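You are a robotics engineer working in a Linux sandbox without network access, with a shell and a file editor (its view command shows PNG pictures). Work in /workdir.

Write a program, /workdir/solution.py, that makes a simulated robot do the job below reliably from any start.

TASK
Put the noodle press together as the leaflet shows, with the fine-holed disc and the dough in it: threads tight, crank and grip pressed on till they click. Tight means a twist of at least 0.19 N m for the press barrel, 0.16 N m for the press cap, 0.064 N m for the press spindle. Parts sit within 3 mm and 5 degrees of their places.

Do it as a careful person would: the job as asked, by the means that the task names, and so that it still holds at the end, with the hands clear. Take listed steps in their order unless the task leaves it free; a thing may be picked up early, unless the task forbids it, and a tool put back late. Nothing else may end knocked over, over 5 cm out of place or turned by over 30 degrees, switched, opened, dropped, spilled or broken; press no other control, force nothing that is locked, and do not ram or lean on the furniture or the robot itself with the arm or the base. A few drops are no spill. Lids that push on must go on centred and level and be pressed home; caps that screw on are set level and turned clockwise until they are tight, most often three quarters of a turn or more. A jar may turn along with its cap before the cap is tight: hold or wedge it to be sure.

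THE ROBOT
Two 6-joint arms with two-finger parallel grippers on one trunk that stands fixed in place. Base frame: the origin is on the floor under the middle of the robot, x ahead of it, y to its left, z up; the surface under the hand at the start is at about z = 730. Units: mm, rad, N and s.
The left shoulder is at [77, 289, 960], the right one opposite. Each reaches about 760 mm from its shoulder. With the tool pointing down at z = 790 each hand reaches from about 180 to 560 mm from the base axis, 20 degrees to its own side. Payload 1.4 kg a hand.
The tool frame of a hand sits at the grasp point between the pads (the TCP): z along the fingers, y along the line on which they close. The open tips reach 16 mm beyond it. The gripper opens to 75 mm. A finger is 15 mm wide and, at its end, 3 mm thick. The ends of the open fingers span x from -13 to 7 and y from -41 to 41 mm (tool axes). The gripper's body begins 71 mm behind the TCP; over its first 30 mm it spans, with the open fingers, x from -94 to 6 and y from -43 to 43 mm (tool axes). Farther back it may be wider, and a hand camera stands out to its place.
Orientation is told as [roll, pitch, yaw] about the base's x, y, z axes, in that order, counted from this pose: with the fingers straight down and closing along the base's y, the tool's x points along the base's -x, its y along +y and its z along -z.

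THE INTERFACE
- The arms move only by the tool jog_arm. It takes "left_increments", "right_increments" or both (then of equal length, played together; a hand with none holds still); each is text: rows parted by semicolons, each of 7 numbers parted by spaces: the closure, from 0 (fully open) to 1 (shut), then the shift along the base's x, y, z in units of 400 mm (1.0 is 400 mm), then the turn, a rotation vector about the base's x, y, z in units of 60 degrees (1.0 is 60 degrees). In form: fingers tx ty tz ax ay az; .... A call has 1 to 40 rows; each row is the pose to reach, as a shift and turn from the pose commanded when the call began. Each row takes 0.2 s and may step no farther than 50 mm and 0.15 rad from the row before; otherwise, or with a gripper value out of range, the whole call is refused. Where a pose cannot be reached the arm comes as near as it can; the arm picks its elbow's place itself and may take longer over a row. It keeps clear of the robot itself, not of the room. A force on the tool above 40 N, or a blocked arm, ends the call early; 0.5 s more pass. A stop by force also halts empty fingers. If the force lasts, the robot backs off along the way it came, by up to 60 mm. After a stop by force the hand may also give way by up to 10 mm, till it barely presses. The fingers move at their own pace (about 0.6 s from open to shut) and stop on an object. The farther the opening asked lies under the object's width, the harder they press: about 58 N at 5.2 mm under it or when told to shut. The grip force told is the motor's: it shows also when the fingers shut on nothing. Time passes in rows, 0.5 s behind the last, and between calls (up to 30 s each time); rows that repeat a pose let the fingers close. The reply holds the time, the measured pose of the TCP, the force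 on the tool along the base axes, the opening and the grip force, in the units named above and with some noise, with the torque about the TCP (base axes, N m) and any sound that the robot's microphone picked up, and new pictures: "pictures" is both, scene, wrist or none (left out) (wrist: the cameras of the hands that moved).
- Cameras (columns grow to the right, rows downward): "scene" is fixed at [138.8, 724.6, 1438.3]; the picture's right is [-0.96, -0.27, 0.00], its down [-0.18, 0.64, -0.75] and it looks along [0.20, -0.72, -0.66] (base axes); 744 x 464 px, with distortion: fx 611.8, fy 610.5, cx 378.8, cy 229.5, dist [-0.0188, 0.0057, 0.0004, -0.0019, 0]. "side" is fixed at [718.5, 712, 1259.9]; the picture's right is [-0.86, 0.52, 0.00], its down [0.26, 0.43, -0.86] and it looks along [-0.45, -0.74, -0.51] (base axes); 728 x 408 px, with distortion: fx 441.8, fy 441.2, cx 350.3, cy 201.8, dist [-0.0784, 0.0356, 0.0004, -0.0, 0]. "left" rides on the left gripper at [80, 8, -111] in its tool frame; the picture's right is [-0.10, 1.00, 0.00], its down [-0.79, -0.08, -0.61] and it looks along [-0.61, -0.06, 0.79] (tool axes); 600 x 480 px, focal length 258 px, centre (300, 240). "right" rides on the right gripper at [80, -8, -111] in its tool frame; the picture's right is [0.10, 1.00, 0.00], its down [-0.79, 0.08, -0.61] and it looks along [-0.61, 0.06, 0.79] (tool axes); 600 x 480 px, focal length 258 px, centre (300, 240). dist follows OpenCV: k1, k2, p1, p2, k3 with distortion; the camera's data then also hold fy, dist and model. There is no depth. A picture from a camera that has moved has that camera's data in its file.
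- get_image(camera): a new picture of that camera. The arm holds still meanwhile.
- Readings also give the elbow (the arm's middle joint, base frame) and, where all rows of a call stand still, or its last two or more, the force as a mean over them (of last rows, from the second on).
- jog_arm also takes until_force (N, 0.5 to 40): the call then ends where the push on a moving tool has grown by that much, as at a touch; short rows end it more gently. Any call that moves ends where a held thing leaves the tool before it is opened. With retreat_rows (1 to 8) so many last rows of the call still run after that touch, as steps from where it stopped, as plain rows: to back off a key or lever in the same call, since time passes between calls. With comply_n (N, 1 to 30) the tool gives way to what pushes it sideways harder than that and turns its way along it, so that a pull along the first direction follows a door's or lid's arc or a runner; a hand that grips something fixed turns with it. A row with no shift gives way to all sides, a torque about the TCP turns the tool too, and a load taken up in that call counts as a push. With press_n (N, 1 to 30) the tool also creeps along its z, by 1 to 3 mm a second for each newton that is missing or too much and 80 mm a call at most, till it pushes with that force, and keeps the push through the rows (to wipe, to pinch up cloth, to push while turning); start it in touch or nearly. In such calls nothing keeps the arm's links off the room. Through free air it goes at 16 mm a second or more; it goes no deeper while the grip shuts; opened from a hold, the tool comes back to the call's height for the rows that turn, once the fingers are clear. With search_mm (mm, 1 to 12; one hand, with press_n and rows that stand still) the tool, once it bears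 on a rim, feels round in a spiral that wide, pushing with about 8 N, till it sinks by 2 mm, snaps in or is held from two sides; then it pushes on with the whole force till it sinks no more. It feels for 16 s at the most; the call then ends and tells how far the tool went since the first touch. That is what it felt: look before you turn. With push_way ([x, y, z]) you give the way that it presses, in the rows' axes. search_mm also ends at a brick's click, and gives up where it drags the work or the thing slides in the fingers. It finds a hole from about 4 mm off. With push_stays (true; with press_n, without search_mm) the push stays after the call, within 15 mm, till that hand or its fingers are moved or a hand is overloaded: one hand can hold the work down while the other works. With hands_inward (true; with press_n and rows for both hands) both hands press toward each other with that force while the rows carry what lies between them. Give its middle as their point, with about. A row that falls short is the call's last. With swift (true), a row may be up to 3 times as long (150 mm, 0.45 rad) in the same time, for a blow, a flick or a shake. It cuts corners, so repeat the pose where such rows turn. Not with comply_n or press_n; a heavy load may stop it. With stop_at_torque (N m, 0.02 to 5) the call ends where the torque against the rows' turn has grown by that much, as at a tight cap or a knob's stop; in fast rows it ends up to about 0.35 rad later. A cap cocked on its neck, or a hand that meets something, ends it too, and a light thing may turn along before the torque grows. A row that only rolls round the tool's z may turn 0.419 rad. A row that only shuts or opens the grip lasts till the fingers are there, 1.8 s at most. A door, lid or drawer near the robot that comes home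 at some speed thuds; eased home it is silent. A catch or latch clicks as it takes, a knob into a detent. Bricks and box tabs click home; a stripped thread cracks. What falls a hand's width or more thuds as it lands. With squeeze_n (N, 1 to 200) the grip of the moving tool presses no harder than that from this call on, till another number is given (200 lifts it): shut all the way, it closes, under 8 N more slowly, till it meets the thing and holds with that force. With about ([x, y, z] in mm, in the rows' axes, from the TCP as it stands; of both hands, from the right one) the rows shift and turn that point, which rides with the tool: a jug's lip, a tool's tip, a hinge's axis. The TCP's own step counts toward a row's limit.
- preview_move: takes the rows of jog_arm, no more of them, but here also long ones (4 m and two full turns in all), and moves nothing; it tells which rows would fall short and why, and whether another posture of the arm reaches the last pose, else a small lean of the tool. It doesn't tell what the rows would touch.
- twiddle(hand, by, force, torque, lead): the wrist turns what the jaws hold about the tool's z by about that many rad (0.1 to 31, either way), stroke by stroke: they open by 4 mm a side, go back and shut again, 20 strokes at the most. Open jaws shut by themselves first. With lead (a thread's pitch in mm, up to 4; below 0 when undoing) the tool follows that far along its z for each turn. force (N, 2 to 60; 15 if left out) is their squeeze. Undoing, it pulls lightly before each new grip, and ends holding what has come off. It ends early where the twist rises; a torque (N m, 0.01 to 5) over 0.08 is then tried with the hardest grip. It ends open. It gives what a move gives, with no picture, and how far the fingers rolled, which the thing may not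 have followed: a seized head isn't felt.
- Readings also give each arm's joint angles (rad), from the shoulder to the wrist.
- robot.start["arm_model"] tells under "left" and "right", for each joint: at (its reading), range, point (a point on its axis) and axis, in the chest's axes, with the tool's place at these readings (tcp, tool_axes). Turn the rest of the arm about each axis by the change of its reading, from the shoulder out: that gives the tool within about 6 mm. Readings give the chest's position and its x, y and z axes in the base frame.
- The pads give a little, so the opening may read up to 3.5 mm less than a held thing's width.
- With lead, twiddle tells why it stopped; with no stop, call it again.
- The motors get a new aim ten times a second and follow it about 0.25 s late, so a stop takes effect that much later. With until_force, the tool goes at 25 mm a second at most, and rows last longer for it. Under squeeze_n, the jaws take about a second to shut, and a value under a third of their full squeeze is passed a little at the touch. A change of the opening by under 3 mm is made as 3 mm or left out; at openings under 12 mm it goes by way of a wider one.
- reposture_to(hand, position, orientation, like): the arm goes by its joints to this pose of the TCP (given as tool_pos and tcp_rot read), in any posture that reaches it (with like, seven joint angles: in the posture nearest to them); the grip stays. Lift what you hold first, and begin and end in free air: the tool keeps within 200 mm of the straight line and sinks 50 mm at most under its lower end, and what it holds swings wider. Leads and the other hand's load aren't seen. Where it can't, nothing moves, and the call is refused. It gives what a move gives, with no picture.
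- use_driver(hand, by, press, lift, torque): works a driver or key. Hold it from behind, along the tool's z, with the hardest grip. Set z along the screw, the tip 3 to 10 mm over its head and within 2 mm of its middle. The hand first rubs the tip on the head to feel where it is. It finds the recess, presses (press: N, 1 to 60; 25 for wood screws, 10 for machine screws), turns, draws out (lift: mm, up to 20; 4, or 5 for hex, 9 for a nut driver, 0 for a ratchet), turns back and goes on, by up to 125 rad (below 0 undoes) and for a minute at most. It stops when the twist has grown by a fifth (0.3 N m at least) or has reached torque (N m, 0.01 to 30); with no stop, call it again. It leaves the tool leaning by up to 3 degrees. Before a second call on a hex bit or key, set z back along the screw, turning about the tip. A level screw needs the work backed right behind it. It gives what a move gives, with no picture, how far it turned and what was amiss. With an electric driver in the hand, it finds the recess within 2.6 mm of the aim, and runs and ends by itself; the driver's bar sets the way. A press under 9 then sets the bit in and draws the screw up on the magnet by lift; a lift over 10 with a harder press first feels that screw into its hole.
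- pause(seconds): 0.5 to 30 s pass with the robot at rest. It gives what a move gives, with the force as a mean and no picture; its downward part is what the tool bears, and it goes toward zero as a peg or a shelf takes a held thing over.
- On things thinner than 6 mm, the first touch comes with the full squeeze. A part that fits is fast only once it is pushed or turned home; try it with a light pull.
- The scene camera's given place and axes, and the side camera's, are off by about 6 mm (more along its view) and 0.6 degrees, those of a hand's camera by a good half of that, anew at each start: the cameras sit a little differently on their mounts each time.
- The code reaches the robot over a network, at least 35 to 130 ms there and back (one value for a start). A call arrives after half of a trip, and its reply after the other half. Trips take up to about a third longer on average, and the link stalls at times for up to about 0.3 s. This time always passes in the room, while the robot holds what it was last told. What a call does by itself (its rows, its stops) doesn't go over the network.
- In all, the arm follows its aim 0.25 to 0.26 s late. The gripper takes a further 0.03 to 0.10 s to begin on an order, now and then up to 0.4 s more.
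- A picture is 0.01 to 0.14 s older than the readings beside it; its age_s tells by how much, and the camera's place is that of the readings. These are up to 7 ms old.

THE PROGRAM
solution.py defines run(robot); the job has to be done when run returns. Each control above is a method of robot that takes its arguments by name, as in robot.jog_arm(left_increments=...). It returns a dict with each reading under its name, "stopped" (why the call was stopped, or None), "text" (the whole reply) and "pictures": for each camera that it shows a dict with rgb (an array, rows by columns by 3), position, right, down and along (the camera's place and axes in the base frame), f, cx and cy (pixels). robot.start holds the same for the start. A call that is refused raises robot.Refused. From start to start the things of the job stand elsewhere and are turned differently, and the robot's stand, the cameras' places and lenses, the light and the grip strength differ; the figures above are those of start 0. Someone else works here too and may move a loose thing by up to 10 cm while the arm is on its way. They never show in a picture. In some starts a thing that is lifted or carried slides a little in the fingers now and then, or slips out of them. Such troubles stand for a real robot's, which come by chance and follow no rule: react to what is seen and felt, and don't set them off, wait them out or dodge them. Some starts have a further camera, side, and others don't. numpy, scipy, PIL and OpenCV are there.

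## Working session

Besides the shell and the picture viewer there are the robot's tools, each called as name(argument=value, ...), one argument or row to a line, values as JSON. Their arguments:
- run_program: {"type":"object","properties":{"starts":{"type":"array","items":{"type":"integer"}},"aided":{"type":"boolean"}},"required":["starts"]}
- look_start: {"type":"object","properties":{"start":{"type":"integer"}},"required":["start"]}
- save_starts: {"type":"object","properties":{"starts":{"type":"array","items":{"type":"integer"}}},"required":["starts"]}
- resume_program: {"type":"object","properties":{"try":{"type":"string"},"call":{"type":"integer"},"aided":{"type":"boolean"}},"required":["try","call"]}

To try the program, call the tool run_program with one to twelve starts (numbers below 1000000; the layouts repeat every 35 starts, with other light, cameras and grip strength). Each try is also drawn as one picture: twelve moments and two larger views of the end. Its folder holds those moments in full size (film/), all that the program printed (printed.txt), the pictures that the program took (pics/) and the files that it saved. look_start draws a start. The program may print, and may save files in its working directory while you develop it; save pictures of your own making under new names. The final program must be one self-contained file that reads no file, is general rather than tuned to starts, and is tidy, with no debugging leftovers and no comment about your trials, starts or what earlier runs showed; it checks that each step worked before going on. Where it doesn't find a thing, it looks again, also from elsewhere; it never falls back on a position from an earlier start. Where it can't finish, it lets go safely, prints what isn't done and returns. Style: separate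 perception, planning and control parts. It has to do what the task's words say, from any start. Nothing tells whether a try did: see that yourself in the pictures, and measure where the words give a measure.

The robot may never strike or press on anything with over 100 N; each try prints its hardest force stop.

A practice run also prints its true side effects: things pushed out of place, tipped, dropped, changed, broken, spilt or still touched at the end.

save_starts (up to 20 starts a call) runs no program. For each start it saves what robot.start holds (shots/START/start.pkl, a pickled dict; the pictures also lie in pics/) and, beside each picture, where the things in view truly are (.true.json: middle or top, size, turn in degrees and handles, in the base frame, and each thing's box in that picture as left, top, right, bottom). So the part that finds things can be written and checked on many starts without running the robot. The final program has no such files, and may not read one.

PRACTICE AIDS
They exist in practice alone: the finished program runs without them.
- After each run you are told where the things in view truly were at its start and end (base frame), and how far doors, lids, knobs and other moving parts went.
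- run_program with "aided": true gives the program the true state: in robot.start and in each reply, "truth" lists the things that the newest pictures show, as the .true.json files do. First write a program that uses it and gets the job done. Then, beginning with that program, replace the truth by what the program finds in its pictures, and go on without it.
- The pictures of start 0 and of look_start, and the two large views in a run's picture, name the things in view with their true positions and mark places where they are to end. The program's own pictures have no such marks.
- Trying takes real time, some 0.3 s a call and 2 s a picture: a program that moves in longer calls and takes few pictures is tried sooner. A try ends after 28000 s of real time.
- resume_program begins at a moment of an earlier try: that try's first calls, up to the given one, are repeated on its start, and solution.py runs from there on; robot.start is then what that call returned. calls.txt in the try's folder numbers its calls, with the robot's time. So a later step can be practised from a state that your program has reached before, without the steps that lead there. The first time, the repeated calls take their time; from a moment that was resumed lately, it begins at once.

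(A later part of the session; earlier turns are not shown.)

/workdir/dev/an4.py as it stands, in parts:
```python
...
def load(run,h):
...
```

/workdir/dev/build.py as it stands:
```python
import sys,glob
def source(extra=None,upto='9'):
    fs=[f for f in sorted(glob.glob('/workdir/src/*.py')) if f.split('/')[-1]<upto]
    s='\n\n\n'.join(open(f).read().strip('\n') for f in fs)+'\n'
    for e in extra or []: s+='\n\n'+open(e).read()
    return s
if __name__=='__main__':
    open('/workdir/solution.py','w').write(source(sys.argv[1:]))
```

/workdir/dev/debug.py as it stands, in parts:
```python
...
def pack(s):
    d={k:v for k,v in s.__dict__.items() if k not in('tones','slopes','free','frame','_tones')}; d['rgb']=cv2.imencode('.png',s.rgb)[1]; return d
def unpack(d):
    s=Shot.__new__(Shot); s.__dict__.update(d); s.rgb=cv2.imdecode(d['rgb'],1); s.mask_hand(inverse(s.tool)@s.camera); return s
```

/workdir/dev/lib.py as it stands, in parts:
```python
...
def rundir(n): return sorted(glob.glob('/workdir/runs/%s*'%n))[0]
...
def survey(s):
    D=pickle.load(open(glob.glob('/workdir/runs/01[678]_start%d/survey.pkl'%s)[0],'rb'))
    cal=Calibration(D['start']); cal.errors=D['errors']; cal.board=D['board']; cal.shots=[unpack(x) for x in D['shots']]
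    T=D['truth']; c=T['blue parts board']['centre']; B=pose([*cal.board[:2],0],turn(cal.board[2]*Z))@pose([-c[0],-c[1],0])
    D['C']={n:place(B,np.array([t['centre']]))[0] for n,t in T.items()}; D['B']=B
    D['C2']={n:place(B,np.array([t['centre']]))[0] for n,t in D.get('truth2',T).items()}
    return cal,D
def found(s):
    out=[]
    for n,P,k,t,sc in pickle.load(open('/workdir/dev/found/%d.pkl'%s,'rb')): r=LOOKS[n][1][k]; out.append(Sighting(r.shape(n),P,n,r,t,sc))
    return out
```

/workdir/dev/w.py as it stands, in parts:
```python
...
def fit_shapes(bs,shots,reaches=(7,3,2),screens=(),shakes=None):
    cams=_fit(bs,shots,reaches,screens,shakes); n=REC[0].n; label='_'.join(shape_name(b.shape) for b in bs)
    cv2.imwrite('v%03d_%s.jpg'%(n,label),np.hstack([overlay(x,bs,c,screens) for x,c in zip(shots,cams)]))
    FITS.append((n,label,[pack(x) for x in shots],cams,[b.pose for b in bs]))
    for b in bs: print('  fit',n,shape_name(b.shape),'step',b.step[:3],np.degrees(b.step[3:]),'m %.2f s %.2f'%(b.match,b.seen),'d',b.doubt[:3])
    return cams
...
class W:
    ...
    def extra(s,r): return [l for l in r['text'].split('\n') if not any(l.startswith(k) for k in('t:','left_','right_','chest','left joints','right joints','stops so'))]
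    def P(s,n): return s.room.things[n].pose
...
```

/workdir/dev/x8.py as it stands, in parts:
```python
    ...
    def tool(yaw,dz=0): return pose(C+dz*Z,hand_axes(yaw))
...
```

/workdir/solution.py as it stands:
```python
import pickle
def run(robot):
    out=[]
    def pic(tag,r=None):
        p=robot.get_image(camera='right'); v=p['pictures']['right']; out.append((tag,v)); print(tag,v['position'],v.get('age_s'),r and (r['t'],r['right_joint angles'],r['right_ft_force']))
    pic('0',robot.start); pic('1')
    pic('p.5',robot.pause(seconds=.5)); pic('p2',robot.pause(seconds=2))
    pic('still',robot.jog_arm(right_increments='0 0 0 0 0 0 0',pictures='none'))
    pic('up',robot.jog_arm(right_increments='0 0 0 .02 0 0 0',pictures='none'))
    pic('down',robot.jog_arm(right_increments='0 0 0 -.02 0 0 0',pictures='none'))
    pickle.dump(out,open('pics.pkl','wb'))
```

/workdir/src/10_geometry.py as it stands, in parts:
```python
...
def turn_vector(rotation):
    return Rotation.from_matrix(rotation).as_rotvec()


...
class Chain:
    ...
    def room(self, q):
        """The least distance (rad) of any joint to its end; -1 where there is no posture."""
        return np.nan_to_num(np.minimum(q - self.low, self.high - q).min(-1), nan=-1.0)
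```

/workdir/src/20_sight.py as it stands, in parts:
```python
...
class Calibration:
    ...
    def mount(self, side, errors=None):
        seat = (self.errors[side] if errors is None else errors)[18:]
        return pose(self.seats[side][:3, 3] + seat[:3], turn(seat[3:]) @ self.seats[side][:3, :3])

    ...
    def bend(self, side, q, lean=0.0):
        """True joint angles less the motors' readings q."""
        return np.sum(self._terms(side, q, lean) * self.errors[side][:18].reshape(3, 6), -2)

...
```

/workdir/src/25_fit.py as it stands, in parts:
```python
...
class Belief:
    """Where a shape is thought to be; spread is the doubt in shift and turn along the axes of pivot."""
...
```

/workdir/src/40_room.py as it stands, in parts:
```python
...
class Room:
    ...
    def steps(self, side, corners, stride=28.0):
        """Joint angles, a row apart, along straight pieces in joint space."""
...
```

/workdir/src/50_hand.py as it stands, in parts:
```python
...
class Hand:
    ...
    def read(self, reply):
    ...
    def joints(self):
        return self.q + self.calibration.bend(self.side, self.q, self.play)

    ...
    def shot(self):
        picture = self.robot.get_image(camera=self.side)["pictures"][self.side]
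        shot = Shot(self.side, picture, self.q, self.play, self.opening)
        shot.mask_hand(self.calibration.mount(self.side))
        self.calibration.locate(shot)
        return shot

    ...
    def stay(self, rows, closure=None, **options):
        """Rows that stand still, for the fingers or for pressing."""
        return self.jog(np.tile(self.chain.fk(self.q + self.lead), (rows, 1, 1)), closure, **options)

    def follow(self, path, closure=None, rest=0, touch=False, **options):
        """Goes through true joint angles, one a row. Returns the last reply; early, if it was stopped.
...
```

```bash
cd /workdir && cat > dev/mkstate.py <<'E'
from lib import *
s,n=int(sys.argv[1]),int(sys.argv[2]); cal,D=survey(s); P={}
for f in found(s): P[f.name if f.name not in P else f.name+'#%d'%len(P)]=f.pose
P['block']=P['spindle']
st=dict(n=n,start=D['start'],errors=D['errors'],board=D['board'],P=P,H={h:(np.zeros(6),np.zeros(6),0.0) for h in SIDES})
open('/tmp/state.py','w').write("STATE='%s'\n"%base64.b64encode(zlib.compress(pickle.dumps(st))).decode())
E
cat > dev/x9.py <<'E'
def script(w):
    R=w.R; out=[]; q0=R.joints.copy(); qr=np.array([0.475,1.187,0.4,0.895,1.518,-0.112]); q1=qr+w.cal.bend('right',qr)
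    def pic(tag): s=R.shot(); out.append((tag,pack(s))); print(tag,'t',R.reply['t'],R.q,R.force,w.extra(R.reply))
    def go(q,stride,**k): R.follow(w.room.steps('right',[R.joints,q],stride),**k)
    def wait(t): R.read(w.r.pause(seconds=t))
    go(q1,28,rest=5); pic('rest5'); R.stay(1); pic('stay'); wait(1); pic('wait')
    go(q0,28); go(q1,28); pic('again'); R.stay(1); pic('stay'); R.stay(3); pic('stay3')
    go(q0,28); go(q1,14); pic('slow'); R.stay(1); pic('stay'); wait(1); pic('wait')
    go(q0,28); go(q1+[0,-.1,.3,-.1,0,0],28); pic('q.7'); R.stay(1); pic('stay'); go(q1,10); pic('on'); wait(1); pic('wait')
    pickle.dump(out,open('pics.pkl','wb'))
E
cd dev && python3 mkstate.py 20 56 && cd .. && python3 dev/build.py dev/debug.py dev/w.py /tmp/state.py dev/x9.py
```

```text
(no output)
```

resume_program(
  try="017_start20",
  call=56,
  aided=true,
)

```text
start 20: the program ran to its end; ended at 139 s after 30 calls; force stops 3, the hardest at 40 N; side effects: none; picture: runs/020_start20/film.png
truly, at the start (base frame, mm): fine-holed disc middle [429.0, 285.0, 753.0], turned -90.0 degrees; dough roll middle [638.0, -18.0, 783.0], turned 142.0 degrees; press piston middle [356.0, 96.0, 754.0], turned 178.0 degrees; press barrel middle [467.0, 114.0, 767.0], turned 87.0 degrees; press cap middle [361.0, -34.0, 757.0], turned -130.0 degrees; press spindle middle [609.0, -260.0, 801.0], turned -90.0 degrees; press crank middle [499.0, -265.0, 764.0], turned -90.0 degrees; wooden crank grip middle [593.0, -360.0, 753.0], turned 34.0 degrees; star disc middle [429.0, 200.0, 753.0], turned -90.0 degrees; blue parts board middle [519.0, 30.0, 753.0], turned -90.0 degrees; press ring middle [559.0, 60.0, 751.0], turned -90.0 degrees; ribbon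 disc middle [429.0, 370.0, 753.0], turned -90.0 degrees; dish brush middle [-50.0, -648.0, 930.0], turned 180.0 degrees
truly, at the end (base frame, mm): fine-holed disc middle [429.0, 285.0, 753.0], turned -90.0 degrees; dough roll middle [638.0, -18.0, 783.0], turned 142.0 degrees; press piston middle [356.0, 96.0, 754.0], turned 178.0 degrees; press barrel middle [467.0, 114.0, 767.0], turned 87.0 degrees; press cap middle [361.0, -34.0, 757.0], turned -130.0 degrees; press spindle middle [609.0, -260.0, 801.0], turned -90.0 degrees; press crank middle [499.0, -265.0, 764.0], turned -90.0 degrees; wooden crank grip middle [593.0, -360.0, 753.0], turned 34.0 degrees; blue parts board middle [519.0, 30.0, 753.0], turned -90.0 degrees; press ring middle [559.0, 60.0, 751.0], turned -90.0 degrees; star disc middle [429.0, 200.0, 753.0], turned -90.0 degrees; ribbon disc middle [429.0, 370.0, 753.0], turned -90.0 degrees; noodle press leaflet middle [839.0, 161.0, 863.0], turned -88.0 degrees
rest5 t 89.4 [ 0.48  1.17  0.46  0.86  1.51 -0.11] [-11.6  -6.9  -3.3] []
stay t 90.8 [ 0.48  1.2   0.55  0.9   1.51 -0.11] [-0.9  0.1 -1.4] ['stopped in row 1 (right hand): the force on the tool passed its limit at 40 N (the readings are from after the stop); the commanded pose is now the measured one']
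wait t 92.6 [ 0.48  1.22  0.52  0.9   1.51 -0.11] [ 8.2  4.3 -0.8] []
again t 103.2 [ 0.48  1.18  0.4   0.86  1.51 -0.12] [-1.7 -1.   0.4] []
stay t 104.2 [ 0.48  1.18  0.49  0.86  1.52 -0.12] [-22.3 -11.4  -3.5] []
stay3 t 105.3 [ 0.48  1.21  0.54  0.87  1.51 -0.12] [ 4.1  2.4 -0.9] ['stopped in row 2 (right hand): the force on the tool passed its limit at 40 N (the readings are from after the stop); the commanded pose is now the measured one']
slow t 121.0 [ 0.48  1.11  0.53  0.83  1.52 -0.11] [-8.2 -4.1 -0.3] []
stay t 121.9 [ 0.48  1.11  0.53  0.83  1.52 -0.11] [-6.8 -3.6 -1.3] []
wait t 123.7 [ 0.48  1.12  0.53  0.83  1.52 -0.11] [-7.  -3.9 -1.1] []
q.7 t 134.0 [ 0.48  1.12  0.65  0.8   1.51 -0.11] [-9.  -4.7 -1.8] []
stay t 135.0 [ 0.48  1.12  0.65  0.8   1.51 -0.11] [-7.  -3.6 -1.2] []
on t 137.4 [ 0.47  1.19  0.5   0.92  1.52 -0.12] [-28.6 -14.4  -8.4] []
wait t 138.8 [ 0.47  1.23  0.58  0.96  1.52 -0.12] [ 9.9  4.8 -0.8] ['stopped (right hand): the force on the tool passed its limit at 40 N (the readings are from after the stop); the commanded pose is now the measured one']
```

```bash
cd /workdir/dev && cat > d12.py <<'E'
from lib import *
P=pickle.load(open(rundir(sys.argv[1])+'/pics.pkl','rb'))
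cal,D=survey(20); F=[f for f in found(20) if f.name in('dough','ring','barrel')]; ch=cal.chains['right']; M=cal.mount('right')
for tag,v in P:
    sh=unpack(v); c0=sh.camera; q=sh.q+cal.bend('right',sh.q,sh.lean); best=None
    for dd in np.arange(-.12,.26,.03):
        qq=q+dd*np.eye(6)[2]; sh.tool=ch.fk(qq); sh.camera=sh.tool@M
        bs=[Belief(f.shape,f.pose,[.3,.3,.3,.002,.002,.002]) for f in F]; cam=fit_shapes(bs,[sh],(12,6,3),shakes=15)[0]; m=np.mean([b.match for b in bs])
        if best is None or m>best[0]: best=(m,cam)
    print('%-6s'%tag,'m %.2f'%best[0],'cam',best[1][:3,3],'err',best[1][:3,3]-c0[:3,3],turn_vector(c0[:3,:3].T@best[1][:3,:3])*1e3)
E
python3 d12.py 020
```

```text
rest5  m 0.69 cam [ 457.98 -116.65  890.05] err [-31.85 -14.08 -40.89] [191.99  20.72  29.61]
stay   m 0.70 cam [ 457.96 -116.58  890.1 ] err [-13.56  -4.91  -9.62] [34.3   5.89  4.93]
wait   m 0.70 cam [ 463.93 -113.7   893.18] err [-10.31  -3.39  -4.65] [22.55  3.54  3.99]
again  m 0.67 cam [ 471.76 -112.95  902.04] err [-26.64 -11.36 -38.01] [171.29  16.88  29.37]
stay   m 0.73 cam [ 454.99 -121.12  878.76] err [-32.46 -14.38 -40.81] [207.17  25.13  36.24]
stay3  m 0.74 cam [ 458.95 -119.17  878.18] err [-18.99  -7.64 -19.29] [99.98 13.48 19.12]
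slow   m 0.67 cam [ 480.18 -108.83  936.71] err [-8.02 -2.37 -4.59] [32.99 -1.25  5.79]
stay   m 0.66 cam [ 480.21 -108.55  936.73] err [-7.63 -1.92 -2.21] [24.37 -2.77  4.43]
wait   m 0.66 cam [ 480.18 -108.3   936.84] err [-7.66 -1.76 -2.16] [24.33 -3.13  4.19]
q.7    m 0.67 cam [ 472.05 -111.73  908.2 ] err [-4.59 -1.63 -4.32] [38.12  2.65  5.92]
stay   m 0.68 cam [ 473.33 -111.05  910.68] err [-3.01 -0.86 -0.82] [20.18 -1.09  1.83]
on     m 0.74 cam [ 450.44 -125.57  885.27] err [-27.93 -11.12 -30.41] [151.91  16.88  19.41]
wait   m 0.73 cam [ 453.54 -125.33  886.6 ] err [-6.6  -3.03 -1.53] [-2.99 -3.63 -2.26]
```

```bash
cd /workdir; ls; ls src dev; wc -l src/*.py
```

```text
__pycache__
dev
pics
runs
shots
solution.py
src
start0
dev:
an1.py
an2.py
an3.py
an4.pkl
an4.py
an5.py
an6.pkl
an6.py
an7.py
build.py
collect1.py
collect2.py
cov.py
d1.py
d10.py
d11.py
d12.py
d2.py
d3.py
d4.py
d5.py
d6.py
d7.py
d8.py
d9.py
debug.py
exp.py
fing.py
found
fr.py
go.sh
jr.py
kin.py
kp.py
lay.py
lib.py
m1.py
m2.py
m3.py
m4.py
mkstate.py
mont.py
s006.pkl
t1.py
t2.py
t3.py
t4.py
t5.py
t6.py
t7.py
v
vs.py
w.py
x1.py
x2.py
x3.py
x4.py
x5.py
x6.py
x7.py
x8.py
x9.py

src:
00_head.py
10_geometry.py
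15_shapes.py
20_sight.py
25_fit.py
30_find.py
32_tell.py
40_room.py
42_grasps.py
44_views.py
50_hand.py
60_mover.py
   14 src/00_head.py
  192 src/10_geometry.py
  193 src/15_shapes.py
  316 src/20_sight.py
  149 src/25_fit.py
  197 src/30_find.py
   26 src/32_tell.py
  169 src/40_room.py
  200 src/42_grasps.py
   40 src/44_views.py
  144 src/50_hand.py
  129 src/60_mover.py
 1769 total
```

```bash
cd /workdir; cat src/00_head.py src/10_geometry.py src/15_shapes.py
```

```text
"""Puts the noodle press together with a two-armed robot.

Lengths are in mm, angles in rad, forces in N. A pose is a 4x4 matrix in the base frame.
"""
from copy import copy
from dataclasses import dataclass, field
from functools import cached_property

import cv2
import numpy as np
from scipy import ndimage
from scipy.optimize import least_squares
from scipy.spatial import ConvexHull
from scipy.spatial.transform import Rotation
# =============================================================================
# Geometry
# =============================================================================

X, Y, Z = np.eye(3)
FINGERS_DOWN = np.diag([-1.0, 1.0, -1.0])


def unit(v):
    v = np.asarray(v, float)
    return v / (np.linalg.norm(v, axis=-1, keepdims=True) + 1e-12)


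def wrap(angle, period=2 * np.pi):
    return (angle + period / 2) % period - period / 2


def turn(vector):
    """Rotation matrices for rotation vectors (any leading shape)."""
    v = np.asarray(vector, float)
    angle = np.linalg.norm(v, axis=-1)[..., None, None]
    k = np.zeros(v.shape[:-1] + (3, 3))
    k[..., 2, 1], k[..., 0, 2], k[..., 1, 0] = np.moveaxis(unit(v), -1, 0)
    k -= np.swapaxes(k, -1, -2).copy()
    return np.eye(3) + np.sin(angle) * k + (1 - np.cos(angle)) * (k @ k)


def turn_vector(rotation):
    return Rotation.from_matrix(rotation).as_rotvec()


def turn_onto(a, b):
    """The smallest rotation that takes direction a to direction b."""
    a, b = unit(a), unit(b)
    axis = np.cross(a, b)
    if np.linalg.norm(axis) < 1e-9:
        axis = np.cross(a, X if abs(a[0]) < 0.9 else Y)
    return turn(unit(axis) * angle_between(a, b))


def angle_between(a, b):
    return float(np.arccos(np.clip(unit(a) @ unit(b), -1, 1)))


def heading(v):
    return np.arctan2(v[..., 1], v[..., 0])


def level(angle):
    """The horizontal direction with this heading."""
    return np.stack([np.cos(angle), np.sin(angle), np.zeros_like(angle)], -1)


def pose(position=(0, 0, 0), rotation=np.eye(3)):
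    position = np.asarray(position, float)
    out = np.zeros(np.broadcast_shapes(position.shape[:-1], rotation.shape[:-2]) + (4, 4))
    out[..., :3, :3], out[..., :3, 3], out[..., 3, 3] = rotation, position, 1
    return out


def inverse(T):
    back = np.swapaxes(T[..., :3, :3], -1, -2)
    return pose(-np.einsum("...ij,...j->...i", back, T[..., :3, 3]), back)


def place(T, points):
    """Points (n, 3) given in the frame(s) T, in the outer frame."""
    return points @ np.swapaxes(T[..., :3, :3], -1, -2) + T[..., None, :3, 3]


def shifted(T, offset):
    return pose(T[..., :3, 3] + offset, T[..., :3, :3])


def turned(T, vector, about):
    """The pose T turned about a point of the outer frame."""
    rotation = turn(vector)
    return pose(about - rotation @ np.asarray(about, float), rotation) @ T


def nudged(T, step):
    """The pose T after a shift and turn (6 numbers) in its own axes."""
    return T @ pose(step[..., :3], turn(step[..., 3:]))


def blend(A, B, shares):
    """Poses on the straight way from A to B."""
    shares = np.asarray(shares, float)[:, None]
    spin = turn(shares * turn_vector(B[:3, :3] @ A[:3, :3].T))
    return pose(A[:3, 3] + shares * (B[:3, 3] - A[:3, 3]), spin @ A[:3, :3])


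def gap(A, B):
    """Distance and angle between two poses."""
    return (float(np.linalg.norm(A[:3, 3] - B[:3, 3])),
            float(np.linalg.norm(turn_vector(A[:3, :3] @ B[:3, :3].T))))


def hand_axes(yaw, pitch=0.0):
    """Tool axes with the fingers leaning by pitch toward the heading yaw, jaws level."""
    yaw, pitch = np.broadcast_arrays(np.asarray(yaw, float), np.asarray(pitch, float))
    return turn(yaw[..., None] * Z) @ turn(-pitch[..., None] * Y) @ FINGERS_DOWN


class Chain:
    """Forward and inverse kinematics of one arm, from the robot's description of it."""

    MOVING = [0, 1, 3, 4, 5, 6]
    LINK_KG = np.array([0.0, 1.4, 1.0, 0.45, 0.35, 0.7])

    def __init__(self, start, side):
        model = start["arm_model"][side]
        chest = np.array(start["chest position"])
        self.zero = np.array(model["at"])[self.MOVING]
        self.low, self.high = np.array(model["range"])[self.MOVING].T
        self.points = np.array(model["point"])[self.MOVING] + chest
        self.axes = unit(np.array(model["axis"])[self.MOVING])
        tool_axes = Rotation.from_matrix(np.array(model["tool_axes"]).T).as_matrix()
        self.tool = pose(np.array(model["tcp"]) + chest, tool_axes)
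        self.base = self.points[0]
        along = (self.points[4] - self.points[5]) @ self.axes[5]
        self.wrist = self.points[5] + along * self.axes[5]

    def links(self, q):
        """How each link has moved from the described posture: (..., 6, 4, 4)."""
        spin = turn((np.asarray(q) - self.zero)[..., None] * self.axes)
        out = pose(self.points - np.einsum("...ij,...j->...i", spin, self.points), spin)
        for j in range(1, 6):
            out[..., j, :, :] = out[..., j - 1, :, :] @ out[..., j, :, :]
        return out

    def fk(self, q):
        return self.links(q)[..., 5, :, :] @ self.tool

    def joints(self, q):
        """A point on each joint's axis, the axes, and the tool's pose."""
        links = self.links(q)
        spin = links[..., :3, :3]
        return (np.einsum("...ij,...j->...i", spin, self.points) + links[..., :3, 3],
                np.einsum("...ij,...j->...i", spin, self.axes), links[..., 5, :, :] @ self.tool)

    def torques(self, q, force, point):
        """The joints' torques (N m) from a force that acts at a point."""
        points, axes, _ = self.joints(q)
        return 1e-3 * np.cross(axes, point - points) @ force

    def gravity(self, q):
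        """The joints' torques (N m) from the arm's own weight."""
        points, axes, tool = self.joints(q)
        ends = np.concatenate([points[..., 1:, :], (points[..., 5, :] + 60 * tool[..., :3, 2])[..., None, :]], -2)
        weights = 9.81 * self.LINK_KG
        moment = np.cumsum((weights[:, None] * (points + ends) / 2)[..., ::-1, :], -2)[..., ::-1, :]
        carried = np.cumsum(weights[::-1])[::-1]
        return 1e-3 * np.sum(axes * np.cross(moment - carried[..., None] * points, -Z), -1)

    def ik(self, T):
        """Joint angles for tool poses, elbow up; NaN where the arm is too short."""
        def about(axis, a, b):
            return np.arctan2(np.cross(a, b) @ axis, np.sum(a * b, -1) - (a @ axis) * (b @ axis))

        def rotated(axis, angle, v):
            return np.einsum("...ij,...j->...i", turn(angle[..., None] * axis), v)

        def in_range(j, angle):
            middle = (self.low[j] + self.high[j]) / 2 - self.zero[j]
            return middle + wrap(angle - middle)

        a, p = self.axes, self.points
        n = a[1]
        motion = T @ inverse(self.tool)
        wrist = place(motion, self.wrist[None])[..., 0, :]
        t1 = in_range(0, about(a[0], self.wrist - p[0], wrist - p[0]))
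        wrist = p[0] + rotated(a[0], -t1, wrist - p[0])
        rest = turn(-t1[..., None] * a[0]) @ motion[..., :3, :3]
        roll_axis = rest @ a[5]
        peak = np.arctan2(n @ np.cross(a[4], a[5]), n @ a[5])
        t5 = peak - np.sign(peak) * np.arccos(np.clip(roll_axis @ n, -1, 1))
        pitch = about(n, rotated(a[4], t5, a[5]), roll_axis)
        roll = turn(-t5[..., None] * a[4]) @ turn(-pitch[..., None] * n) @ rest
        t6 = in_range(5, about(a[5], a[4], roll @ a[4]))
        reach = wrist - rotated(n, pitch, self.wrist - p[3]) - p[1]
        upper, fore = p[2] - p[1], p[3] - p[2]
        bend = about(n, upper, fore)
        lu, lf = np.linalg.norm(upper), np.linalg.norm(fore)
        with np.errstate(invalid="ignore"):
            t3 = np.arccos((np.sum(reach ** 2, -1) - lu ** 2 - lf ** 2) / (2 * lu * lf)) - bend
        t2 = about(n, upper + rotated(n, t3, fore), reach)
        return self.zero + np.stack([t1, t2, t3, in_range(3, pitch - t2 - t3), t5, t6], -1)

    def room(self, q):
        """The least distance (rad) of any joint to its end; -1 where there is no posture."""
        return np.nan_to_num(np.minimum(q - self.low, self.high - q).min(-1), nan=-1.0)
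# =============================================================================
# Shapes of the parts and of the hand
# =============================================================================

class Lathe:
    """A body of revolution about z, from its section: (radius, z) corners, anticlockwise."""

    GRID, RIM = 0.25, 12.0

    def __init__(self, section, at=np.eye(4)):
        self.section, self.at = np.array(section, float), at
        a, b = self.section, np.roll(self.section, -1, 0)
        self.origin = np.array([0.0, a[:, 1].min() - self.RIM])
        self.span = a.max(0) + self.RIM - self.origin
        r, z = np.meshgrid(*[np.arange(0, s + self.GRID, self.GRID) for s in self.span], indexing="ij")
        cells = np.stack([np.maximum(r, 1e-3), z], -1) + self.origin
        nearest, inside = np.full(r.shape, np.inf), np.zeros(r.shape, bool)
        for p, q in zip(a, b):
            if p[0] == 0 and q[0] == 0:
                continue
            share = np.clip((cells - p) @ (q - p) / ((q - p) @ (q - p)), 0, 1)
            nearest = np.minimum(nearest, np.linalg.norm(cells - p - share[..., None] * (q - p), axis=-1))
            if p[1] != q[1]:
                crossing = p[0] + (cells[..., 1] - p[1]) * (q[0] - p[0]) / (q[1] - p[1])
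                inside ^= ((p[1] > cells[..., 1]) != (q[1] > cells[..., 1])) & (cells[..., 0] < crossing)
        self.table = np.where(inside, -nearest, nearest).astype(np.float32)

    def distance(self, points):
        cell = np.stack([np.hypot(points[..., 0], points[..., 1]), points[..., 2]], -1) - self.origin
        near = np.clip(cell, 0, self.span)
        i, j = np.moveaxis(np.rint(near / self.GRID - 1e-3).astype(int), -1, 0)
        return self.table[i, j] + np.linalg.norm(cell - near, axis=-1)

    def edges(self, eye, step):
        """Points and tangents on the creases and on the outline seen from eye."""
        points, tangents = [], []
        for before, corner, after in zip(np.roll(self.section, 1, 0), self.section, np.roll(self.section, -1, 0)):
            if corner[0] > 0:
                angles = np.linspace(0, 2 * np.pi, max(12, int(2 * np.pi * corner[0] / step)), endpoint=False)
                points.append(corner[0] * level(angles) + corner[1] * Z)
                tangents.append(level(angles + np.pi / 2))
            dr, dz = after - corner
            if dz <= 0:
                continue
            cosine = (corner[0] + dr / dz * (eye[2] - corner[1])) / (np.hypot(eye[0], eye[1]) + 1e-9)
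            if abs(cosine) < 1:
                count = max(1, int(np.hypot(dr, dz) / step))
                shares = ((np.arange(count) + 0.5) / count)[:, None]
                for sign in (-1, 1):
                    out = level(heading(eye) + sign * np.arccos(cosine))
                    points.append((corner[0] + shares * dr) * out + (corner[1] + shares * dz) * Z)
                    tangents.append(np.tile(unit(dr * out + dz * Z), (count, 1)))
        return np.vstack(points), np.vstack(tangents)

    def corners(self):
        """Rings of points round the corners of the section, and between those that lie far apart."""
        ring = level(np.linspace(0, 2 * np.pi, 12, endpoint=False))
        section = np.vstack([np.linspace(a, b, 1 + int(abs(b[1] - a[1]) / 25), endpoint=False)
                             for a, b in zip(self.section, np.roll(self.section, -1, 0))])
        return np.vstack([r * ring + z * Z for r, z in section if r > 0])


class Block:
    """A box between two corners."""

    def __init__(self, low, high, at=np.eye(4)):
        self.low, self.high, self.at = np.array(low, float), np.array(high, float), at

    def distance(self, points):
        over = np.maximum(self.low - points, points - self.high)
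        return np.linalg.norm(np.maximum(over, 0), axis=-1) + np.minimum(over.max(-1), 0)

    def corners(self):
        return np.array([np.where(pick, self.high, self.low) for pick in np.ndindex(2, 2, 2)])

    def edges(self, eye, step):
        points, tangents = [], []
        for axis, way in enumerate(np.eye(3)):
            length = self.high[axis] - self.low[axis]
            count = max(2, int(length / step))
            for corner in self.corners():
                if corner[axis] == self.low[axis]:
                    points.append(corner + np.outer((np.arange(count) + 0.5) / count * length, way))
                    tangents.append(np.tile(way, (count, 1)))
        return np.vstack(points), np.vstack(tangents)


class Shape:
    """A thing's form: the union of some solids, less some holes."""

    def __init__(self, *solids, holes=()):
        self.solids, self.holes = solids, holes
        self.corners = np.vstack([place(solid.at, solid.corners()) for solid in solids])
        self.middle = (self.corners.min(0) + self.corners.max(0)) / 2
        self.radius = np.linalg.norm(self.corners - self.middle, axis=1).max()

    def joined(self, other, where):
        """This shape together with another one, whose pose is given in this one's frame."""
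        solids = [copy(solid) for solid in other.solids]
        for solid in solids:
            solid.at = where @ solid.at
        return Shape(*self.solids, *solids, holes=self.holes)

    def distance(self, points):
        """Signed distance of points in the shape's own frame."""
        def to(solid):
            return solid.distance((points - solid.at[:3, 3]) @ solid.at[:3, :3])

        out = np.min([to(solid) for solid in self.solids], 0)
        for hole in self.holes:
            out = np.maximum(out, -to(hole))
        return out

    @cached_property
    def probes(self):
        """Points spread through the shape, and points in a shell round it."""
        stride = max(2.5, self.radius / 12)
        cells = np.stack(np.meshgrid(*[np.arange(a - 12, b + 12, stride) for a, b in zip(self.corners.min(0), self.corners.max(0))]), -1).reshape(-1, 3)
        cells += np.random.default_rng(0).uniform(0, stride, cells.shape)
        distance, planes = self.distance(cells), ConvexHull(self.corners).equations
        inner, shell = cells[distance < 0], cells[(distance > 3) & (distance < 9) & ((cells @ planes[:, :3].T + planes[:, 3]).max(1) > 3)]
        return inner[::len(inner) // 200 + 1], shell[::len(shell) // 200 + 1]

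    def blocks(self, starts, ways, lengths):
        """Which of the rays pass through the shape within their lengths."""
        hit = np.zeros(len(starts), bool)
        middle = np.sum((self.middle - starts) * ways, 1)
        along = np.maximum(0, middle - self.radius)
        last = np.minimum(lengths, middle + self.radius)
        live = np.flatnonzero(along < last)
        while len(live):
            room = self.distance(starts[live] + along[live, None] * ways[live])
            hit[live[room < -0.2]] = True
            along[live] += np.maximum(room, 0.8)
            live = live[(room >= -0.2) & (along[live] < last[live])]
        return hit

    def edges(self, eye, step):
        """Edges in sight from eye: points, their normals across the view, and whether on the outline.

        On the outline the normal points away from the shape.
        """
        points, tangents = [], []
        for solid in self.solids + tuple(self.holes):
            p, t = solid.edges(place(inverse(solid.at), eye[None])[0], step)
            points.append(place(solid.at, p))
            tangents.append(t @ solid.at[:3, :3].T)
        points, tangents = np.vstack(points), np.vstack(tangents)
        ways = unit(eye - points)
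        seen = np.abs(self.distance(points)) < 0.4
        seen &= ~self.blocks(points + 0.5 * ways, ways, np.inf)
        points, ways = points[seen], ways[seen]
        normals = unit(np.cross(tangents[seen], ways))
        eyes = np.tile(eye, (len(points), 1))
        covered = [self.blocks(eyes, unit(points + sign * 0.7 * normals - eye), np.inf) for sign in (1, -1)]
        normals[covered[0] & ~covered[1]] *= -1
        return points, normals, covered[0] != covered[1]


@dataclass
class Thing:
    shape: Shape
    pose: np.ndarray

    @property
    def middle(self):
        return place(self.pose, self.shape.middle[None])[0]


BOARD_TOP, TABLE_TOP = 742.0, 730.0
BOARD_HALF = np.array([180.0, 430.0])
ALONG_X = pose(rotation=turn(np.pi / 2 * Y))

# Each part's frame has its origin in the middle of its underside and z up, as the leaflet draws it.
SHAPES = {
    "ring": Shape(Lathe([(19, 0), (29.3, 0), (30.5, 1.3), (30.5, 19), (26.8, 19), (25.3, 16.5), (25.3, 5.5), (19, 5.5)]),
                  Block([29, -5.5, 5], [46, 5.5, 14]),
                  Lathe([(0, 46), (7.5, 46), (9.5, 60), (9.5, 121), (7, 131), (0, 131)], pose([0, 0, 9.5]) @ ALONG_X)),
    "disc": Shape(Lathe([(0, 0), (24.5, 0), (24.5, 2.3), (0, 2.3)])),
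    "barrel": Shape(Lathe([(22, 0), (25, 0), (25, 110), (23.7, 110), (22, 107)])),
    "dough": Shape(Lathe([(0, 0), (18.3, 0), (20.5, 2.5), (20.5, 79.5), (18.3, 82), (0, 82)])),
    "piston": Shape(Lathe([(0, 0), (20, 0), (21.3, 1.5), (21.3, 11.5), (8, 11.5), (8, 24), (0, 24)])),
    "cap": Shape(Lathe([(25.5, 0), (28.6, 0), (28.6, 12), (27, 15), (11.8, 15), (11.8, 30), (7.2, 30), (5.6, 27), (5.6, 11), (25.5, 11)])),
    "spindle": Shape(Lathe([(0, 0), (5, 0), (5, 97), (10.6, 97), (10.6, 109), (0, 109)]),
                     Block([-4.5, -4.5, 109], [4.5, 4.5, 119])),
    "post": Shape(Lathe([(0, 0), (12.5, 0), (12.5, 10), (0, 10)])),
    "bar": Shape(Block([-13, -3.5, 0], [55, 3.5, 8])),
    "block": Shape(Block([-16, -16, 0], [16, 16, 35])),
    "crank": Shape(Block([-9.5, -9.5, 0], [9.5, 9.5, 10.5]), Block([9, -5.8, 0], [59.5, 5.8, 6]),
                   Lathe([(0, 6), (4, 6), (4, 25), (2.7, 28), (0, 28)], pose([53, 0, 0])),
                   holes=[Block([-4.9, -4.9, -0.01], [4.9, 4.9, 10.51])]),
    "grip": Shape(Lathe([(4.5, 0), (8, 0), (10.3, 3), (10.3, 21.5), (11.2, 29), (6.8, 35), (0, 35), (0, 23), (4.5, 23)])),
}
```

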